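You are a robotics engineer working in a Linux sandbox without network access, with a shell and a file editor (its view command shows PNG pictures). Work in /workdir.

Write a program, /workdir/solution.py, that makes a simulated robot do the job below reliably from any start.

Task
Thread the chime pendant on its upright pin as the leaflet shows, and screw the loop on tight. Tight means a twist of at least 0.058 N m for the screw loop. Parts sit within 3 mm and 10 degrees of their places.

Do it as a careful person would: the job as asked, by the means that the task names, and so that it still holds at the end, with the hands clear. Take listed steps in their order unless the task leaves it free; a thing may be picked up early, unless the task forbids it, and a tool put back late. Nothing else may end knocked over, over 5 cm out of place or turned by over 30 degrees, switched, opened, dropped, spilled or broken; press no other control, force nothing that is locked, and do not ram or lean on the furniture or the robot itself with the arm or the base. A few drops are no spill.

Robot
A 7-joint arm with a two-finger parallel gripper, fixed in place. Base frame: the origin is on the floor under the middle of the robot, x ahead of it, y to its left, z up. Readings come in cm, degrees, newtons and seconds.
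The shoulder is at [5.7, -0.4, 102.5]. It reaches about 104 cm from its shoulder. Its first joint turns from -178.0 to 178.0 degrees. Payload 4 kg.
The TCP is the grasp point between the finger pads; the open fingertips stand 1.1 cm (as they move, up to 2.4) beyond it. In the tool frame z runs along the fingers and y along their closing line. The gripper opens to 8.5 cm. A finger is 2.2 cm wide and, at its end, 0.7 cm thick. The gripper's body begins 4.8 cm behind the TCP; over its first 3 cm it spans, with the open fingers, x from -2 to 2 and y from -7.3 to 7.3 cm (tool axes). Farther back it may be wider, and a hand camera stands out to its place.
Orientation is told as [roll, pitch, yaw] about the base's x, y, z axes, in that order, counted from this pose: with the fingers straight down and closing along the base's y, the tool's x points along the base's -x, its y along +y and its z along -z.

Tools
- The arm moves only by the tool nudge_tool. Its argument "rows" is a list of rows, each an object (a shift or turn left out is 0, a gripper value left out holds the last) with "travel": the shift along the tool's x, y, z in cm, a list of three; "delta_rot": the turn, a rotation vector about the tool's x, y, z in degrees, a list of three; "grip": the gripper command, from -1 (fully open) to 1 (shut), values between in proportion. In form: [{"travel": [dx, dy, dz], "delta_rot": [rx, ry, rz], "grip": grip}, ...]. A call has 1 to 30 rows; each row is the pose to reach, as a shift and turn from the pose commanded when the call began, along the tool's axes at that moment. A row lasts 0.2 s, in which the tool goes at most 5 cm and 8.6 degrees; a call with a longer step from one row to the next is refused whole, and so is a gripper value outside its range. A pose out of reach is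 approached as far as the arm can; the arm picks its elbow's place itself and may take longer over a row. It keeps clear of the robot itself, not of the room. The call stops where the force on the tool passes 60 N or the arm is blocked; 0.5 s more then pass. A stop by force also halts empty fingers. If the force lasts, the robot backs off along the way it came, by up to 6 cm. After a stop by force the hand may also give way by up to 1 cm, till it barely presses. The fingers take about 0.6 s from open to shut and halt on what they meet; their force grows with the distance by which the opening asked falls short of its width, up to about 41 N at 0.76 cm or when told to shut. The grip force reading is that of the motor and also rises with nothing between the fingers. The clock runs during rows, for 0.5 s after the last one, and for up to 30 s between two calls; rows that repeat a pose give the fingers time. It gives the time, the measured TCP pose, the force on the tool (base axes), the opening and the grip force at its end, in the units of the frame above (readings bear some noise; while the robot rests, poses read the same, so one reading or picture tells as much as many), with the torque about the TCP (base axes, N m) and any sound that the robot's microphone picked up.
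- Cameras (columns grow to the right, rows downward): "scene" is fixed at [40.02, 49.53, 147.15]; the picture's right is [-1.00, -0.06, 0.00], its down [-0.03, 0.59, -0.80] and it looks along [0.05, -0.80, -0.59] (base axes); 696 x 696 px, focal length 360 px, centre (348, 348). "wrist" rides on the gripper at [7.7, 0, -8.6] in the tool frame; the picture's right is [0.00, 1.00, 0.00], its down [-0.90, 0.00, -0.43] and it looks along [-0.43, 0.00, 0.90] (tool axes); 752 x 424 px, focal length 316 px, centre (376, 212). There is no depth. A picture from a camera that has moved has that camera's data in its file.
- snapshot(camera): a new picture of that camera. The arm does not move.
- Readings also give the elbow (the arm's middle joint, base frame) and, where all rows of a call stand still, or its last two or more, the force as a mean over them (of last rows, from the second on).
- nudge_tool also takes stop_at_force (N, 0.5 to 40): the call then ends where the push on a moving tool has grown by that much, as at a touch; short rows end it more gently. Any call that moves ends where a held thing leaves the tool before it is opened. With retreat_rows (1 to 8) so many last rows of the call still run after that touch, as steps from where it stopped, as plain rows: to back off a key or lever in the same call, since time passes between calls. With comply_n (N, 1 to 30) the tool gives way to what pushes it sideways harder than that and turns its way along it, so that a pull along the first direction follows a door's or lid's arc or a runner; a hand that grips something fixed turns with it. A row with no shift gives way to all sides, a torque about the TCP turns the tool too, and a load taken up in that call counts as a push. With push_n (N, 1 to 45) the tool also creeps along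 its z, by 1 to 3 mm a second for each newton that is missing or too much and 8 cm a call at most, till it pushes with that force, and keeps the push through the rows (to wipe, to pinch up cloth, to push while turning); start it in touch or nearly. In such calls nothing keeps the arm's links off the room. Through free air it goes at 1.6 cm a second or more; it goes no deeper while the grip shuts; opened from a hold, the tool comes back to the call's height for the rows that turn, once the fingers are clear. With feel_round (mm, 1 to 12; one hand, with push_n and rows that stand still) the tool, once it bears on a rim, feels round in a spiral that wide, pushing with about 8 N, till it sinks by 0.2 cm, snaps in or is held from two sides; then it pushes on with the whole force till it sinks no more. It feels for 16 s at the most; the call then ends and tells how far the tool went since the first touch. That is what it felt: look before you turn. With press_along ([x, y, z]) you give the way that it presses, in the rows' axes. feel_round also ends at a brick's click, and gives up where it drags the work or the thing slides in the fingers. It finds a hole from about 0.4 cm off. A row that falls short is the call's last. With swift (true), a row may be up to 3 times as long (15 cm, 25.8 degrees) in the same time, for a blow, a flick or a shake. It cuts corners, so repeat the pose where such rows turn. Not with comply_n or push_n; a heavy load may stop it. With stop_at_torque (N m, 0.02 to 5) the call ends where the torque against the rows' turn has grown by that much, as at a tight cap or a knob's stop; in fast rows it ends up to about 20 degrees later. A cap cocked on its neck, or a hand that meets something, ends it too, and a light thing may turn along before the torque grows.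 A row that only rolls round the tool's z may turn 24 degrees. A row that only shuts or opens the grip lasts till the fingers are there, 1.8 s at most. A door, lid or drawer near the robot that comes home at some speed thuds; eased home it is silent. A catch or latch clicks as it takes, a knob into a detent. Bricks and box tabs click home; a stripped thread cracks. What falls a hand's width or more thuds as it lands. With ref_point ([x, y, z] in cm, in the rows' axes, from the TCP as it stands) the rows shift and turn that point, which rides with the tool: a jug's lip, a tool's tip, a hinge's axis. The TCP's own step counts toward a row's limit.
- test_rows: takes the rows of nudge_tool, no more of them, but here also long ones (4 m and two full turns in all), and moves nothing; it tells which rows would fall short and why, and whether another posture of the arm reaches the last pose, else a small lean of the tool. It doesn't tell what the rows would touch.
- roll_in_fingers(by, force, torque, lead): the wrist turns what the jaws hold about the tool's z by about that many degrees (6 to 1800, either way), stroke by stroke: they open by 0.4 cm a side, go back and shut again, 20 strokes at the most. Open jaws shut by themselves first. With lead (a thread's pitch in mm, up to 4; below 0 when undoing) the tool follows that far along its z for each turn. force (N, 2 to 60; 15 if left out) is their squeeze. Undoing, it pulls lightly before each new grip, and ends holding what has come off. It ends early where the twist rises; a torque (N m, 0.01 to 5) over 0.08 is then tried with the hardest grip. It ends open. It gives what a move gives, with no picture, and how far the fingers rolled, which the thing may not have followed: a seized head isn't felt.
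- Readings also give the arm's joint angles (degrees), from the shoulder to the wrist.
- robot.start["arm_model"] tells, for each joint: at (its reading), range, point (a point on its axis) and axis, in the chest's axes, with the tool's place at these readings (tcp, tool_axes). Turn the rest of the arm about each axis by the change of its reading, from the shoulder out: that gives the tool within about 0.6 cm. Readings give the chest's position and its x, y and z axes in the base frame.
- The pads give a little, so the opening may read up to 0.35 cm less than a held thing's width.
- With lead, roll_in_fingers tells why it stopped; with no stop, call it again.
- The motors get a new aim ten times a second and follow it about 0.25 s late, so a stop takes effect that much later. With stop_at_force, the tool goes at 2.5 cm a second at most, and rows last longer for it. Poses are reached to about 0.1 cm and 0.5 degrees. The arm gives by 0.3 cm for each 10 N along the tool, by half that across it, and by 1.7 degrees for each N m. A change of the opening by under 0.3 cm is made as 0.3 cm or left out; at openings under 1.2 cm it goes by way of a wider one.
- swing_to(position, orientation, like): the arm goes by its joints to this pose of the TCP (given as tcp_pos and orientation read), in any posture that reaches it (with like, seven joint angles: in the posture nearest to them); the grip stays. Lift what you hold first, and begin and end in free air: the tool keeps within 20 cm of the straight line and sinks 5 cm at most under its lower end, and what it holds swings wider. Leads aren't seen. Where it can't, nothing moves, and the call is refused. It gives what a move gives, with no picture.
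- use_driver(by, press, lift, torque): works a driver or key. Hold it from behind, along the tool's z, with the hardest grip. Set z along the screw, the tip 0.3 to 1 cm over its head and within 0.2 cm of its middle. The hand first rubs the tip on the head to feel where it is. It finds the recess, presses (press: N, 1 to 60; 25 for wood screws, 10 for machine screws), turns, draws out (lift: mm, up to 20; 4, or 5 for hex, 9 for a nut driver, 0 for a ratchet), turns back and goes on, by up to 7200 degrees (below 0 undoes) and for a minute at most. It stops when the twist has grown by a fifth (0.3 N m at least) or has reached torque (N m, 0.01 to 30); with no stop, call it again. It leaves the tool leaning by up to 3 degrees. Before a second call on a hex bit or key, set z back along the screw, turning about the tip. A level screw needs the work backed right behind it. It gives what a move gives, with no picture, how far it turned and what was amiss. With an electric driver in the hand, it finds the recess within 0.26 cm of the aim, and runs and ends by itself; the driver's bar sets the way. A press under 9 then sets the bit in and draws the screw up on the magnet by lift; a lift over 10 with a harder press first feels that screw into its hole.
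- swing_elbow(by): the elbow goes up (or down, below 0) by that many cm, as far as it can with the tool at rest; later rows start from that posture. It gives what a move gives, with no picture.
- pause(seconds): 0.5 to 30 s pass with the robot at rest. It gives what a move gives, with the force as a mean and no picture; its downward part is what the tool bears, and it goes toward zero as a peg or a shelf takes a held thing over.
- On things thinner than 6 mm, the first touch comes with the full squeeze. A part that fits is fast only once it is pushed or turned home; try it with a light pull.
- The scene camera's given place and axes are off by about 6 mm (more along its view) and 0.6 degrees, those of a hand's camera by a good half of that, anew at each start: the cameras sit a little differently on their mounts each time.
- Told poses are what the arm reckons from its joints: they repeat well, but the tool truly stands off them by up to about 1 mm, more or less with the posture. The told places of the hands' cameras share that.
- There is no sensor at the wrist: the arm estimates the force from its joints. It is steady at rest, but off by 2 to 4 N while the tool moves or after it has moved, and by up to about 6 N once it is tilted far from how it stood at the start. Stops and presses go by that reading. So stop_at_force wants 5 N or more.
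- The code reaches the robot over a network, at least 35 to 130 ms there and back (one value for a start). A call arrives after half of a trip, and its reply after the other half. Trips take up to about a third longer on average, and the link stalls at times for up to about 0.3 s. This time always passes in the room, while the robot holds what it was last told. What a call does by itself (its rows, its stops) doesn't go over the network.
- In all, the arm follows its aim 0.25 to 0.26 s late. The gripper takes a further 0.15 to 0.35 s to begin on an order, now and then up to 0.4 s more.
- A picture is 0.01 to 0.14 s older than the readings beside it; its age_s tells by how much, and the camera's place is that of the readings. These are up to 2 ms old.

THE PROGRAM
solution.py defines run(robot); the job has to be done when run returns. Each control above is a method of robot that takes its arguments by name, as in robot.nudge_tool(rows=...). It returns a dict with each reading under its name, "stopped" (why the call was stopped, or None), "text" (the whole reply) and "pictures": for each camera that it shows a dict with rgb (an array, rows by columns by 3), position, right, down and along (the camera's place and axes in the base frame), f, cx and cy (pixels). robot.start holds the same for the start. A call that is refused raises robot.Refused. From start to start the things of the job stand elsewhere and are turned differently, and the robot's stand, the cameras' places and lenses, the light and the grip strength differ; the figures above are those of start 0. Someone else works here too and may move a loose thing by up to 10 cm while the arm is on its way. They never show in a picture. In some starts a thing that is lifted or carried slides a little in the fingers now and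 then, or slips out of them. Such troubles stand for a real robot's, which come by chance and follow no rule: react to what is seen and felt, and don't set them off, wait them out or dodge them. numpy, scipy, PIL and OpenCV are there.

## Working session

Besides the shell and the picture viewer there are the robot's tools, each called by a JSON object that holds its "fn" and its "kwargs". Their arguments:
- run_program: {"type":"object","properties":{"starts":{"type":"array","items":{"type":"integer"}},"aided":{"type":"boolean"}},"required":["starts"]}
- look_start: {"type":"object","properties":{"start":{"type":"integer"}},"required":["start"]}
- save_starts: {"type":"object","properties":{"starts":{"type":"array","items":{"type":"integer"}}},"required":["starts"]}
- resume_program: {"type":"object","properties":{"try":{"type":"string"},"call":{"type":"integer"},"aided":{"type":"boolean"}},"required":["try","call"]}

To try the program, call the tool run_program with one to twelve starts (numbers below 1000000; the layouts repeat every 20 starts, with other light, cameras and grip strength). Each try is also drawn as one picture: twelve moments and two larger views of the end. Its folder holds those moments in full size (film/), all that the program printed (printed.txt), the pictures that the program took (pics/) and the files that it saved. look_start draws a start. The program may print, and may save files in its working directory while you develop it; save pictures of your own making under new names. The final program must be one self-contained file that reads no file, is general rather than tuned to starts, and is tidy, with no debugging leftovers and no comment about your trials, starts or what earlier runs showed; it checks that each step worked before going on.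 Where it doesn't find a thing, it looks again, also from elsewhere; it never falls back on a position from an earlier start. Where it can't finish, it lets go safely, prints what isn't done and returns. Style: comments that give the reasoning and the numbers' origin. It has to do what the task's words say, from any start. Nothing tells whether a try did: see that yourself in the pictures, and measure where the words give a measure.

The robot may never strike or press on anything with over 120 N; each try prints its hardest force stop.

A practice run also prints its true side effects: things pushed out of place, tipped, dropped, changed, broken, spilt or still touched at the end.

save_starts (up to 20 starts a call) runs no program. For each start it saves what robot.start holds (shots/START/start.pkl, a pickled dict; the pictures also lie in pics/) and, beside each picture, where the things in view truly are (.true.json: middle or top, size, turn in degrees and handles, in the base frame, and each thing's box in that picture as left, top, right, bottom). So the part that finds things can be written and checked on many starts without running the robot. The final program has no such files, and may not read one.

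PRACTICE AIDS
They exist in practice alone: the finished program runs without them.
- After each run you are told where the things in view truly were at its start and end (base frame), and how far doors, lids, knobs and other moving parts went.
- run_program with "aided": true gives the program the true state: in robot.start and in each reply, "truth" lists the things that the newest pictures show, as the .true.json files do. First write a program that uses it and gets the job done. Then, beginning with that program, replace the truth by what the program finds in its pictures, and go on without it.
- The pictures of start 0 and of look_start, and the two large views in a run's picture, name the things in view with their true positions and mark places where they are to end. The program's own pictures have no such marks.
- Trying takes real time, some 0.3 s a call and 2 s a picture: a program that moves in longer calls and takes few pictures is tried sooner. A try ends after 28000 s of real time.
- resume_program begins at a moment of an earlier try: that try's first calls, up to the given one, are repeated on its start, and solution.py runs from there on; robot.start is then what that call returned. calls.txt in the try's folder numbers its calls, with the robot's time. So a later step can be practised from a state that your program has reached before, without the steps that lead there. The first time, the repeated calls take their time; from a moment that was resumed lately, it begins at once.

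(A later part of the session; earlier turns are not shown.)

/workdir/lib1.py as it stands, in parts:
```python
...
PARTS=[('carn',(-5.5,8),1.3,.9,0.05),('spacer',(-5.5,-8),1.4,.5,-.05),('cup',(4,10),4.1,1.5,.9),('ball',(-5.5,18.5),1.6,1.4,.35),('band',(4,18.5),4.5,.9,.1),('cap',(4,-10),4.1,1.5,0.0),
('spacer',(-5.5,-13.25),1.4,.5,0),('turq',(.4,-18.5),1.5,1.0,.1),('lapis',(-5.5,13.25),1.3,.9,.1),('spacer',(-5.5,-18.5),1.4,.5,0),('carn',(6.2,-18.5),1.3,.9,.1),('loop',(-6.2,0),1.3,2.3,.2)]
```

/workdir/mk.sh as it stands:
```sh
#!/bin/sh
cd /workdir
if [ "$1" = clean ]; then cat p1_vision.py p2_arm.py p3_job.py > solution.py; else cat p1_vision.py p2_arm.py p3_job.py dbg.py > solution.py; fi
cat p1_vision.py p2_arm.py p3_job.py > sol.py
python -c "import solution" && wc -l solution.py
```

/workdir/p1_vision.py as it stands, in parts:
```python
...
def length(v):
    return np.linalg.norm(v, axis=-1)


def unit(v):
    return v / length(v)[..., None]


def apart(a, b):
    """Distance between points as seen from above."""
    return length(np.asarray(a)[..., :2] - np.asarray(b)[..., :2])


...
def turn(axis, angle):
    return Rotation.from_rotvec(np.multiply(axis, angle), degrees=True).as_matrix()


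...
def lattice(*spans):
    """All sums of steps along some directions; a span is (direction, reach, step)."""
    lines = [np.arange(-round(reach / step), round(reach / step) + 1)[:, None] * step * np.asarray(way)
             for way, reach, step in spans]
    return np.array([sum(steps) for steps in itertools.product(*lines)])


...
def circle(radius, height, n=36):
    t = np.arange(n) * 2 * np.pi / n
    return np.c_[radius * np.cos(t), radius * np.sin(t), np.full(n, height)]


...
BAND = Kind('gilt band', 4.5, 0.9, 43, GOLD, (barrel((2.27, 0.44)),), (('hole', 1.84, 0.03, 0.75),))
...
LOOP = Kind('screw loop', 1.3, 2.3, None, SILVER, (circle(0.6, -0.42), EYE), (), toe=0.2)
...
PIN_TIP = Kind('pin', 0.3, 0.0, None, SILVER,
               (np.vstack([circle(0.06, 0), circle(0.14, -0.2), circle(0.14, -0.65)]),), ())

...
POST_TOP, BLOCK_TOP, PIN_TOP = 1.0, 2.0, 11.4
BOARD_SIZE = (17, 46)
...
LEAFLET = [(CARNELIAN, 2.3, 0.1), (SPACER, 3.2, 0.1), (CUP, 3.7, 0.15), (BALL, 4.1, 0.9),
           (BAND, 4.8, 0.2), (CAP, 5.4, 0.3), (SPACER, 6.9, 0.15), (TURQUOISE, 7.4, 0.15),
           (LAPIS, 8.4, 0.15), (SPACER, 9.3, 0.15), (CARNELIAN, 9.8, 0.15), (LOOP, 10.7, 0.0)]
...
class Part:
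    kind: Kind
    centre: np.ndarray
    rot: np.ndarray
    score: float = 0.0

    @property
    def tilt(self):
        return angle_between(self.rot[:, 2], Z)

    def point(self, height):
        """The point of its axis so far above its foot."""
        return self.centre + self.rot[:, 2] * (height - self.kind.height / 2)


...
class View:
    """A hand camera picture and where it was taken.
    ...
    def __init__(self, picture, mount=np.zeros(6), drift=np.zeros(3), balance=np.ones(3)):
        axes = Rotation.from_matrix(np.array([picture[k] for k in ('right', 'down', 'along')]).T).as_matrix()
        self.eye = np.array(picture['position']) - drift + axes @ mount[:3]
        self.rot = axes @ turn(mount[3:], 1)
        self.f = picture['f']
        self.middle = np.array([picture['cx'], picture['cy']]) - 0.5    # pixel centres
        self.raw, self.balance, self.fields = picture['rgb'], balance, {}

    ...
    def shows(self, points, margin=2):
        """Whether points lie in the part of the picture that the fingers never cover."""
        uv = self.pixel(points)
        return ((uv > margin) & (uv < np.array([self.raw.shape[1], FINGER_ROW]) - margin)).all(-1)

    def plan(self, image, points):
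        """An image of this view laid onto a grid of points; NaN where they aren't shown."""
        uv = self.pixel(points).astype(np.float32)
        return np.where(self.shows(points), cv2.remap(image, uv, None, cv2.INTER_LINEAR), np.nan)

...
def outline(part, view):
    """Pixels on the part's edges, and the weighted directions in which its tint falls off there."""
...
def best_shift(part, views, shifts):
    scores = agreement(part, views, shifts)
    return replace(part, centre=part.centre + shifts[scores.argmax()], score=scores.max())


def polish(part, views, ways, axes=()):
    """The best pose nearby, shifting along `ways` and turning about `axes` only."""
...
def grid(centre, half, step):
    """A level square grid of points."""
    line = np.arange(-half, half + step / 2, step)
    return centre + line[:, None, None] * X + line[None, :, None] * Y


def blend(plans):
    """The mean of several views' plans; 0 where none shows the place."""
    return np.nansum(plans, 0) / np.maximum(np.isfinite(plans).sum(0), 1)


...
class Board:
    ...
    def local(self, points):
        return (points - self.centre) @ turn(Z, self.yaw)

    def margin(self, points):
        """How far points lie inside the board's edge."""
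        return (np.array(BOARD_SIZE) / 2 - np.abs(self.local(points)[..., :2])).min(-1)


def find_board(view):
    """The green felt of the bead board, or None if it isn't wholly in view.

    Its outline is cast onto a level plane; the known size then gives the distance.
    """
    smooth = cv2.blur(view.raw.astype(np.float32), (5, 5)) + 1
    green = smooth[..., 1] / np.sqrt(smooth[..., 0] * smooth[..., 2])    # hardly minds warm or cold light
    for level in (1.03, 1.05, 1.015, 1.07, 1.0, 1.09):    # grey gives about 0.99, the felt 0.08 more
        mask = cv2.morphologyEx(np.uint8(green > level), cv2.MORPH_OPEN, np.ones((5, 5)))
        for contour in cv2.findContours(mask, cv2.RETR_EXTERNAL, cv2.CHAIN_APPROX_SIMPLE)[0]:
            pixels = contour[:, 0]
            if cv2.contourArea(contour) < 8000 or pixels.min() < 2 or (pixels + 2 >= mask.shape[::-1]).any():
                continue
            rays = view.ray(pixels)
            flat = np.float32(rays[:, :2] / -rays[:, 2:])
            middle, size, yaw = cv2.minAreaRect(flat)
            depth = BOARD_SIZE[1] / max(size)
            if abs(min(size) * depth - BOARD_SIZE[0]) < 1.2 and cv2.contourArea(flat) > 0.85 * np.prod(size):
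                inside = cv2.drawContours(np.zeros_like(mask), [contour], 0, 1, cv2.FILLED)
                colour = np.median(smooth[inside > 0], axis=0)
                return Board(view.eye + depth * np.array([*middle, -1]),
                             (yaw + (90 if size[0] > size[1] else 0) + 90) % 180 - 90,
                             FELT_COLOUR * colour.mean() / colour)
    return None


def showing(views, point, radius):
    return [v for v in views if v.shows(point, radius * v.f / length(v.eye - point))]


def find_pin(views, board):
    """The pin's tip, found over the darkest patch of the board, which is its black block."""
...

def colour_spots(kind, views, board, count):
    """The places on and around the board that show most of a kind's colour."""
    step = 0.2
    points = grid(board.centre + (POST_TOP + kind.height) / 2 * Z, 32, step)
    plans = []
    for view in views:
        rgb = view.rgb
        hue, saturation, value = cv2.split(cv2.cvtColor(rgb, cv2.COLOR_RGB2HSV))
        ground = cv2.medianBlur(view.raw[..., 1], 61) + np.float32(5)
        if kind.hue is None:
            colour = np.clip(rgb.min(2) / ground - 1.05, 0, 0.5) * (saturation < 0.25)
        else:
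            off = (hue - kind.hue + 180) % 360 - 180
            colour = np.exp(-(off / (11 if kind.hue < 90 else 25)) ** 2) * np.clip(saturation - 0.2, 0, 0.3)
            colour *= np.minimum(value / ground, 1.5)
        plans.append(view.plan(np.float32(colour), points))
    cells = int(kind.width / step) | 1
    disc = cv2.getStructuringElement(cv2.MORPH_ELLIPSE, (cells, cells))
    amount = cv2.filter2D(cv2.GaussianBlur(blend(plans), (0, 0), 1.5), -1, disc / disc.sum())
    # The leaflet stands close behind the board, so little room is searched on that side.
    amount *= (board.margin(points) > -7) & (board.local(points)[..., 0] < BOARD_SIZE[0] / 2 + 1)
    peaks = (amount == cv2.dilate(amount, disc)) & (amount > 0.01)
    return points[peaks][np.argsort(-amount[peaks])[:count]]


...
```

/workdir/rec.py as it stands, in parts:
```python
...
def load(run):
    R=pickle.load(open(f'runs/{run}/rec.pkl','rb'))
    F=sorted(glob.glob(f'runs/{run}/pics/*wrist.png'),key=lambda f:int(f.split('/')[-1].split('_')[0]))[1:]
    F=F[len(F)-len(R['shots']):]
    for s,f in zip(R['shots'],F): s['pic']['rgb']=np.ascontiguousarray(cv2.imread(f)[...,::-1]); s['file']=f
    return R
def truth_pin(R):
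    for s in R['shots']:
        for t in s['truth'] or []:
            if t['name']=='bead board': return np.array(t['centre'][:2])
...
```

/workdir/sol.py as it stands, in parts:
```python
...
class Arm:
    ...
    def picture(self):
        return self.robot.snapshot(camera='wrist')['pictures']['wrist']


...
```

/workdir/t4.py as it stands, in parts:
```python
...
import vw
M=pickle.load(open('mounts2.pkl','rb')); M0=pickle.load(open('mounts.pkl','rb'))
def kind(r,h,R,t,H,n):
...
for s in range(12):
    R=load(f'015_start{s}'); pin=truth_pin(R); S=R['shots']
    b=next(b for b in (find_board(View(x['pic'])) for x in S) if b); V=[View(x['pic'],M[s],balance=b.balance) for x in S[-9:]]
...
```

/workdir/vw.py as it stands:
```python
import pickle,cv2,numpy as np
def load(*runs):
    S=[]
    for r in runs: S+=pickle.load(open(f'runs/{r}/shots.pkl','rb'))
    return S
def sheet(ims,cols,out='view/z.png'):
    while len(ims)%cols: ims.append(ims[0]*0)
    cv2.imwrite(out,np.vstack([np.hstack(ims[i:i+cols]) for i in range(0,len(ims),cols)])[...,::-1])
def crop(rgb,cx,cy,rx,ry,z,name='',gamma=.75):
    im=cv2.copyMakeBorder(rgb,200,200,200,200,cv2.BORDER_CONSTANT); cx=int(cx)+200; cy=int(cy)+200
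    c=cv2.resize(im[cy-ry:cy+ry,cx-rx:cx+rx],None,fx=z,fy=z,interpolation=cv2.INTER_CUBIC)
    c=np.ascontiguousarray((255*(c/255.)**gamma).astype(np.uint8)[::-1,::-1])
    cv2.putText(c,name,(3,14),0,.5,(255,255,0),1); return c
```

```bash
cd /workdir && python - <<'E'
s=open('p1_vision.py').read()
a=s.index('def colour_spots')
s=s[:a]+'''def colour_spots(kind, views, board):
    """The places on and around the board that stand out most by a kind's colour."""
    step = 0.2
    points = grid(board.centre + (POST_TOP + kind.height) / 2 * Z, 34, step)
    plans = []
    for view in views:
        hue, saturation, value = cv2.split(cv2.cvtColor(view.rgb, cv2.COLOR_RGB2HSV))
        light = value / (cv2.medianBlur(view.raw.max(2), 61) + np.float32(5))    # against the surroundings
        if kind.hue is None:
            colour = np.clip(light - 1.1, 0, 0.5) * (saturation < 0.25)
        else:
            off = (hue - kind.hue + 180) % 360 - 180
            colour = np.exp(-(off / 13) ** 2) * np.clip(saturation - 0.2, 0, 0.3) * np.minimum(light, 1.5)
        plans.append(view.plan(np.float32(colour), points))
    colour, cells = blend(plans), kind.width / step
    amount = cv2.GaussianBlur(colour, (0, 0), 0.45 * cells) - cv2.GaussianBlur(colour, (0, 0), 0.9 * cells)
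    peaks = (amount == cv2.dilate(amount, np.ones((int(cells) | 1,) * 2))) & (amount > 0.003)
    # The leaflet stands close behind the board, so little room is searched on that side.
    peaks &= (board.margin(points) > -10) & (board.local(points)[..., 0] < BOARD_SIZE[0] / 2 + 1)
    spots = points[peaks][np.argsort(-amount[peaks])]
    return [*spots[board.margin(spots) > 0][:12], *spots[board.margin(spots) <= 0][:4]]


def stances(kind, fallen):
    """The ways in which a part may stand, or also lie once it has fallen."""
    tilts = [0]
    if fallen:
        tilts += [15, 30, 50, 150, 165, 180] if kind.under else [15, 30] if kind is BAND else [45, 90]
    spins = range(0, 180, 30) if kind is LOOP else [0]
    return [turn(Z, way) @ turn(Y, tilt) @ turn(Z, spin) for tilt in tilts
            for way in (range(0, 360, 30) if tilt % 180 else [0]) for spin in spins]


def examine(kind, views, spot, fallen):
    """The best fit of a kind of part near a spot."""
    views = sorted(showing(views, spot, kind.width / 2), key=lambda v: length(v.eye - spot))[:6]
    if len(views) < 2:
        return Part(kind, spot, np.eye(3))
    shifts = lattice((X, 0.6, 0.12), (Y, 0.6, 0.12), (Z, 1.6 if fallen else 0.8, 0.2))
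    tries = sorted((best_shift(Part(kind, spot, rot), views, shifts) for rot in stances(kind, fallen)),
                   key=lambda p: -p.score)[:3]
    axes = ([X, Y] if fallen else []) + ([Z] if kind is LOOP else [])
    part = max((polish(p, views, (X, Y, Z), axes) for p in tries), key=lambda p: p.score)
    if part.tilt > 90 and kind.under is None and kind is not LOOP:    # both ends are alike
        part.rot = part.rot * [1, -1, -1]
    return part
'''
open('p1_vision.py','w').write(s)
E
./mk.sh; cat > t6.py <<'E'
from rec import *
from sol import *
import time,sys
from lib1 import PARTS
M=pickle.load(open('mounts2.pkl','rb'))
K=[k for k,_,_ in LEAFLET]; res={k:dict(t=[],f=[]) for k in K}
for s in map(int,sys.argv[1:]):
    R=load(f'015_start{s}'); pin=truth_pin(R); S=R['shots']; t0=time.time()
    b=next(b for b in (find_board(View(x['pic'])) for x in S) if b); V=[View(x['pic'],M[s],balance=b.balance) for x in S[-9:]]
    p=find_pin(V,b); b.centre[2]=p.centre[2]-PIN_TOP; d=p.centre[:2]-pin
    for kind in dict.fromkeys(K):
        spots=colour_spots(kind,V,b); F=[examine(kind,V,x,False) for x in spots]
        T=[np.array([*(pin+o[1]),91.9+k.height/2]) for k,o in zip(K,PARTS) if k is kind]
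        for t in T:
            g=[(i,f) for i,f in enumerate(F) if apart(f.centre,t)<.5]
            if not g: print(s,'missed',kind.name,t[:2]-pin); continue
            res[kind]['t'].append([g[0][1].score,*(g[0][1].centre-t-[*d,b.z-90.9]),g[0][0]])
        for f in F:
            if min(apart(f.centre,t) for t in T)>.5 and apart(f.centre,pin)>3: res[kind]['f'].append((round(f.score,2),s,*(f.centre[:2]-pin).round().astype(int).tolist(),round(f.point(0)[2]-b.z,1)))
    print(s,round(time.time()-t0),end='; ')
print()
for k,r in res.items():
    t=np.array(r['t']); print(k.name,'true',t[:,0].min().round(2),np.median(t[:,0]).round(2),'err',t[:,1:4].mean(0),t[:,1:4].std(0),'rank',t[:,4].max(),'\n    false',str([tuple(map(float,x)) for x in sorted(r['f'])[::-1][:6]]).replace('.0,',',').replace(' ',''))
E
python t6.py 0 1 2 3 4 5 > a.txt & python t6.py 6 7 8 9 10 11 > b.txt; wait; cat a.txt b.txt
```

```text
643 solution.py
0 10; 1 10; 2 10; 3 10; 4 9; 5 10; 
carnelian bead true 1.47 1.64 err [-0.04 -0.01  0.1 ] [0.03 0.02 0.06] rank 1.0 
    false [(1.59,1,-5,-8,0.8),(1.55,4,-6,-8,0.8),(1.47,5,-5,-8,0.8),(1.34,4,-6,-13,0.8),(1.33,4,-6,-19,0.7),(1.33,3,-5,-8,0.7)]
fluted spacer true 1.54 1.73 err [-0.03  0.01  0.08] [0.02 0.03 0.06] rank 3.0 
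    false [(1.67,3,-5,8,1.4),(1.66,2,-5,8,1.4),(1.66,1,-5,8,1.4),(1.65,5,-5,8,1.4),(1.63,0,-5,8,1.5),(1.55,4,6,-19,1.4)]
pierced dome (cup) true 0.96 1.17 err [-0.03  0.    0.05] [0.01 0.02 0.04] rank 1.0 
    false [(1.03,2,4,-10,0.1),(1.03,1,4,-10,0.1),(1.02,5,4,-10,0.2),(1.01,3,4,-10,0.1),(0.97,0,4,-10,0.2),(0.82,4,4,-10,-0.0)]
chime ball true 1.37 1.57 err [-0.05  0.01  0.03] [0.02 0.02 0.04] rank 0.0 
    false [(1.34,2,-5,8,0.6),(1.32,0,-5,8,0.7),(1.31,1,-5,8,0.6),(1.3,5,-5,8,0.6),(1.25,5,6,-18,0.7),(1.24,3,6,-19,0.6)]
gilt band true 2.05 2.24 err [-0.01  0.05 -0.03] [0.03 0.02 0.07] rank 0.0 
    false [(0.24,4,-6,16,1.3),(0.22,2,-5,16,1.3),(0.09,2,-5,-18,-0.3),(0.09,1,-6,19,-0.6),(0.09,0,-5,18,-0.4),(0.09,0,-5,-14,-0.3)]
pierced dome (cap) true 1.29 1.5 err [-0.03 -0.    0.08] [0.02 0.01 0.06] rank 0.0 
    false [(0.72,4,4,10,1.9),(0.28,1,5,11,0.0),(0.26,0,5,11,0.0),(0.24,5,4,10,0.1),(0.23,4,-6,0,0.6),(0.21,3,5,11,0.2)]
turquoise bead true 1.62 1.71 err [-0.01 -0.01  0.09] [0.04 0.01 0.06] rank 0.0 
    false []
lapis bead true 1.64 1.74 err [-0.04 -0.04  0.06] [0.02 0.01 0.03] rank 0.0 
    false []
screw loop true 1.17 1.3 err [-0.   -0.04  0.13] [0.02 0.02 0.06] rank 2.0 
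    false [(1.52,2,-5,-13,0.9),(1.52,1,0,-19,1.3),(1.51,1,-5,-13,0.8),(1.49,1,1,-19,-0.2),(1.43,2,-5,-19,0.8),(1.43,0,-5,-13,0.8)]
6 10; 7 10; 8 10; 9 11; 10 10; 11 10; 
carnelian bead true 1.46 1.66 err [-0.04 -0.01  0.07] [0.03 0.02 0.04] rank 1.0 
    false [(1.63,7,-6,-8,0.8),(1.49,7,-6,-13,0.9),(1.48,7,-6,-19,0.7),(1.31,11,-6,18,1.4),(1.3,11,-5,-8,0.7),(1.24,6,-5,-8,0.7)]
fluted spacer true 1.15 1.65 err [-0.04  0.01  0.02] [0.04 0.04 0.14] rank 3.0 
    false [(1.67,7,-6,8,1.3),(1.65,9,-5,8,1.4),(1.65,6,-5,8,1.4),(1.63,10,-6,8,1.4),(1.63,8,-5,8,1.4),(1.62,11,-5,8,1.4)]
pierced dome (cup) true 1.01 1.17 err [-0.03 -0.01  0.04] [0.01 0.02 0.03] rank 1.0 
    false [(1.07,7,4,-10,0.1),(1.01,10,4,-10,0.1),(1.01,9,4,-10,0.1),(1.01,6,4,-10,0.1),(0.91,8,4,-10,0.1),(0.87,11,4,-10,0.1)]
chime ball true 1.39 1.5 err [-0.02  0.03  0.  ] [0.02 0.03 0.04] rank 0.0 
    false [(1.36,8,-5,8,0.6),(1.32,6,-5,8,0.6),(1.29,9,-5,8,0.6),(1.27,7,6,-19,0.5),(1.17,11,-6,-8,0.4),(1.17,7,-6,-8,0.2)]
gilt band true 2.02 2.18 err [ 0.02  0.06 -0.06] [0.03 0.02 0.04] rank 0.0 
    false [(0.13,10,-5,18,-0.4),(0.11,8,-5,-18,-0.1),(0.1,6,-5,-18,-0.3),(0.09,9,-5,19,-0.7),(0.09,8,-5,19,-0.8),(0.09,8,-5,-13,-0.2)]
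pierced dome (cap) true 1.34 1.48 err [-0.05 -0.    0.05] [0.02 0.02 0.03] rank 0.0 
    false [(0.78,11,4,10,1.9),(0.28,9,5,11,0.1),(0.28,6,5,11,0.1),(0.27,10,5,11,0.1),(0.24,8,-6,0,0.6),(0.23,10,-6,0,0.4)]
turquoise bead true 1.61 1.69 err [-0.04 -0.01  0.05] [0.03 0.03 0.05] rank 0.0 
    false []
lapis bead true 1.66 1.71 err [-0.02 -0.03  0.05] [0.02 0.02 0.04] rank 0.0 
    false []
screw loop true 1.27 1.35 err [-0.02 -0.02  0.1 ] [0.02 0.03 0.03] rank 1.0 
    false [(1.62,10,-6,-13,0.8),(1.57,7,1,-19,-0.3),(1.46,11,0,-19,1.2),(1.46,9,0,-19,1.3),(1.46,6,-5,-13,0.8),(1.45,9,-5,-13,0.8)]
```

```bash
cd /workdir && python - <<'E'
s=open('p1_vision.py').read()
s=s.replace('''    @property
    def rgb(self):
        return (self.raw * self.balance).astype(np.float32)

''','')
s=s.replace("self.raw, self.balance, self.fields = picture['rgb'], balance, {}","self.rgb, self.fields = np.float32(picture['rgb'] * balance), {}")
s=s.replace("self.raw.shape[1]","self.rgb.shape[1]").replace("view.raw.astype(np.float32)","view.rgb").replace("cv2.medianBlur(view.raw.max(2), 61)","cv2.medianBlur(np.uint8(np.minimum(value, 255)), 61)")
s=s.replace('''def examine(kind''','''def colour_of(part, views):
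    """Hue and saturation just inside a part's outline."""
    samples = []
    for view in views:
        pixels, normals = outline(part, view)
        samples.append(cv2.remap(view.rgb, np.float32([pixels - 2 * unit(normals)]), None, cv2.INTER_LINEAR))
    return cv2.cvtColor(np.median(np.hstack(samples), 1, keepdims=True), cv2.COLOR_RGB2HSV)[0, 0, :2]


def examine(kind''')
s=s.replace("[circle(0.06, 0), circle(0.14, -0.2), circle(0.14, -0.65)]","[circle(0.06, -0.06), circle(0.14, -0.26), circle(0.14, -0.7)]")
open('p1_vision.py','w').write(s)
s=open('t6.py').read()
s=s.replace("g[0][0]])","g[0][0],*colour_of(g[0][1],showing(V,t,1))])").replace("round(f.point(0)[2]-b.z,1))","round(f.point(0)[2]-b.z,1),*[round(float(x),2) for x in colour_of(f,showing(V,f.centre,1) or V)])").replace("'rank',t[:,4].max(),","'hue',t[:,5].min().round(),t[:,5].max().round(),'sat',t[:,6].min().round(2),t[:,6].max().round(2),")
open('t6.py','w').write(s)
E
./mk.sh; python t6.py 0 1 2 3 4 5 > a.txt & python t6.py 6 7 8 9 10 11 > b.txt; wait; cat a.txt b.txt | cut -c1-200
```

```text
648 solution.py
0 9; 1 9; 2 10; 3 9; 4 8; 5 9; 
carnelian bead true 1.47 1.64 err [-0.04 -0.01  0.04] [0.03 0.02 0.06] hue 17.0 19.0 sat 0.7 0.8 
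    false [(1.59,1,-5,-8,0.8,40.31,0.54),(1.55,4,-6,-8,0.7,39.38,0.53),(1.47,5,-5,-8,0.8,39.24,0.53),(1.37,4,-6,-13,0.7,40.54,0.51),(1.33,4,-6,-19,0.7,40.62,0.52),(1.33,3,-5,-8,0.7,40.42,0.54)]
fluted spacer true 1.54 1.73 err [-0.03  0.01  0.02] [0.02 0.03 0.06] hue 39.0 48.0 sat 0.43 0.55 
    false [(1.67,3,-5,8,1.3,18.64,0.77),(1.66,2,-5,8,1.3,18.72,0.79),(1.66,1,-5,8,1.3,18.32,0.77),(1.65,5,-5,8,1.3,18.61,0.78),(1.63,0,-5,8,1.4,17.95,0.75),(1.55,4,6,-19,1.3,15.45,0.67)]
pierced dome (cup) true 0.96 1.17 err [-0.03  0.   -0.01] [0.01 0.02 0.04] hue 118.0 148.0 sat 0.02 0.03 
    false [(1.03,2,4,-10,0.1,42.91,0.04),(1.03,1,4,-10,0.1,62.18,0.03),(1.02,5,4,-10,0.1,37.71,0.08),(1.01,3,4,-10,0.1,52.15,0.03),(0.97,0,4,-10,0.1,29.88,0.03),(0.82,4,4,-10,-0.1,30.79,0.05)]
chime ball true 1.37 1.57 err [-0.05  0.01 -0.03] [0.02 0.02 0.04] hue 40.0 42.0 sat 0.62 0.66 
    false [(1.34,2,-5,8,0.5,17.9,0.73),(1.32,0,-5,8,0.6,17.52,0.71),(1.31,1,-5,8,0.5,17.33,0.73),(1.3,5,-5,8,0.6,16.59,0.73),(1.25,5,6,-18,0.7,15.94,0.68),(1.24,3,6,-19,0.6,17.97,0.68)]
gilt band true 2.05 2.24 err [-0.01  0.05 -0.08] [0.03 0.02 0.06] hue 36.0 39.0 sat 0.66 0.72 
    false [(0.23,1,-6,16,1.3,159.78,0.11),(0.2,4,-6,16,1.1,158.61,0.11),(0.09,2,-5,-18,-0.3,159.66,0.11),(0.09,0,-5,18,-0.6,154.26,0.1),(0.08,5,-5,-14,-0.2,159.64,0.11),(0.08,3,-5,19,-1.2,158.4,0.11)]
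pierced dome (cap) true 1.29 1.5 err [-0.03 -0.    0.02] [0.02 0.01 0.06] hue 31.0 70.0 sat 0.02 0.05 
    false [(0.93,0,4,10,2,106.7,0.02),(0.72,4,4,10,1.9,140.06,0.03),(0.29,1,4,10,0,165.87,0.07),(0.24,5,4,10,0,160.15,0.05),(0.23,4,-6,0,0.5,162.08,0.11),(0.21,3,5,11,0.2,140.99,0.03)]
turquoise bead true 1.61 1.71 err [-0.01 -0.01  0.03] [0.04 0.02 0.06] hue 184.0 185.0 sat 0.63 0.65 
    false []
lapis bead true 1.64 1.74 err [-0.04 -0.05  0.01] [0.02 0.02 0.04] hue 229.0 230.0 sat 0.72 0.74 
    false []
screw loop true 1.17 1.3 err [-0.   -0.04  0.07] [0.02 0.02 0.06] hue 12.0 51.0 sat 0.0 0.02 
    false [(1.52,2,-5,-13,0.8,41.54,0.51),(1.52,1,0,-19,1.2,184.19,0.61),(1.51,1,-5,-13,0.8,41.36,0.51),(1.45,1,-6,13,0.9,228.13,0.68),(1.43,2,-5,-19,0.7,46.71,0.46),(1.43,0,-5,-13,0.8,44.16,0.46)]
6 10; 7 9; 8 10; 9 10; 10 9; 11 9; 
carnelian bead true 1.46 1.66 err [-0.04 -0.01  0.01] [0.03 0.02 0.04] hue 17.0 19.0 sat 0.71 0.78 
    false [(1.63,7,-6,-8,0.8,39.48,0.53),(1.49,7,-6,-13,0.8,40.71,0.5),(1.48,7,-6,-19,0.6,40.22,0.51),(1.31,11,-6,18,1.3,42.55,0.6),(1.3,11,-5,-8,0.6,39.98,0.53),(1.24,6,-5,-8,0.6,41.11,0.5)]
fluted spacer true 1.15 1.65 err [-0.04  0.01 -0.04] [0.04 0.04 0.14] hue 39.0 50.0 sat 0.34 0.55 
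    false [(1.67,7,-6,8,1.3,18.26,0.79),(1.65,9,-5,8,1.3,18.31,0.77),(1.65,6,-5,8,1.4,18.59,0.77),(1.63,10,-6,8,1.3,17.83,0.77),(1.63,8,-5,8,1.4,18.53,0.77),(1.62,11,-5,8,1.3,17.58,0.76)]
pierced dome (cup) true 1.01 1.17 err [-0.03 -0.01 -0.02] [0.01 0.02 0.04] hue 72.0 159.0 sat 0.01 0.04 
    false [(1.07,7,4,-10,0,48.83,0.04),(1.01,9,4,-10,0.1,47.1,0.04),(1.01,6,4,-10,0.1,43.79,0.04),(1,10,4,-10,0,39.84,0.05),(0.91,8,4,-10,0.1,29.76,0.03),(0.87,11,4,-10,-0,31.76,0.04)]
chime ball true 1.39 1.5 err [-0.02  0.02 -0.05] [0.02 0.02 0.04] hue 40.0 43.0 sat 0.61 0.64 
    false [(1.36,8,-5,8,0.6,17.36,0.7),(1.32,6,-5,8,0.6,17.7,0.72),(1.29,9,-5,8,0.5,17.19,0.73),(1.26,7,6,-19,0.5,17.33,0.73),(1.17,11,-6,-8,0.3,38.3,0.51),(1.17,7,-6,-8,0.2,38.27,0.54)]
gilt band true 2.02 2.18 err [ 0.02  0.06 -0.12] [0.03 0.02 0.05] hue 37.0 39.0 sat 0.67 0.71 
    false [(0.17,6,-5,18,-0.1,157.3,0.11),(0.11,8,-5,-18,-0.1,157.61,0.11),(0.1,10,-5,18,-0.6,156.11,0.11),(0.09,9,-5,19,-0.8,157.42,0.11),(0.09,8,-5,19,-0.8,151.93,0.1),(0.09,8,-5,-13,-0.2,155.88,0.1
pierced dome (cap) true 1.34 1.48 err [-0.05 -0.   -0.01] [0.02 0.02 0.03] hue 18.0 55.0 sat 0.01 0.04 
    false [(0.85,10,4,10,1.9,87.94,0.02),(0.78,11,4,10,1.9,122.12,0.02),(0.33,6,5,11,-0,110.03,0.03),(0.29,8,4,10,-0,160.13,0.04),(0.28,9,5,11,0,137.45,0.05),(0.24,8,-6,0,0.6,159.34,0.1)]
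turquoise bead true 1.61 1.69 err [-0.04 -0.01 -0.01] [0.03 0.03 0.05] hue 184.0 186.0 sat 0.63 0.64 
    false []
lapis bead true 1.66 1.71 err [-0.02 -0.03 -0.01] [0.02 0.02 0.04] hue 229.0 230.0 sat 0.71 0.73 
    false []
screw loop true 1.27 1.35 err [-0.02 -0.02  0.05] [0.02 0.02 0.03] hue 25.0 274.0 sat 0.0 0.03 
    false [(1.62,10,-6,-13,0.7,39.8,0.5),(1.57,7,1,-19,-0.4,184.49,0.65),(1.46,11,0,-19,1.2,184.67,0.6),(1.46,9,0,-19,1.2,184.44,0.61),(1.45,9,-5,-13,0.8,42.68,0.49),(1.44,11,-6,-13,0.8,41.54,0.5)]
```

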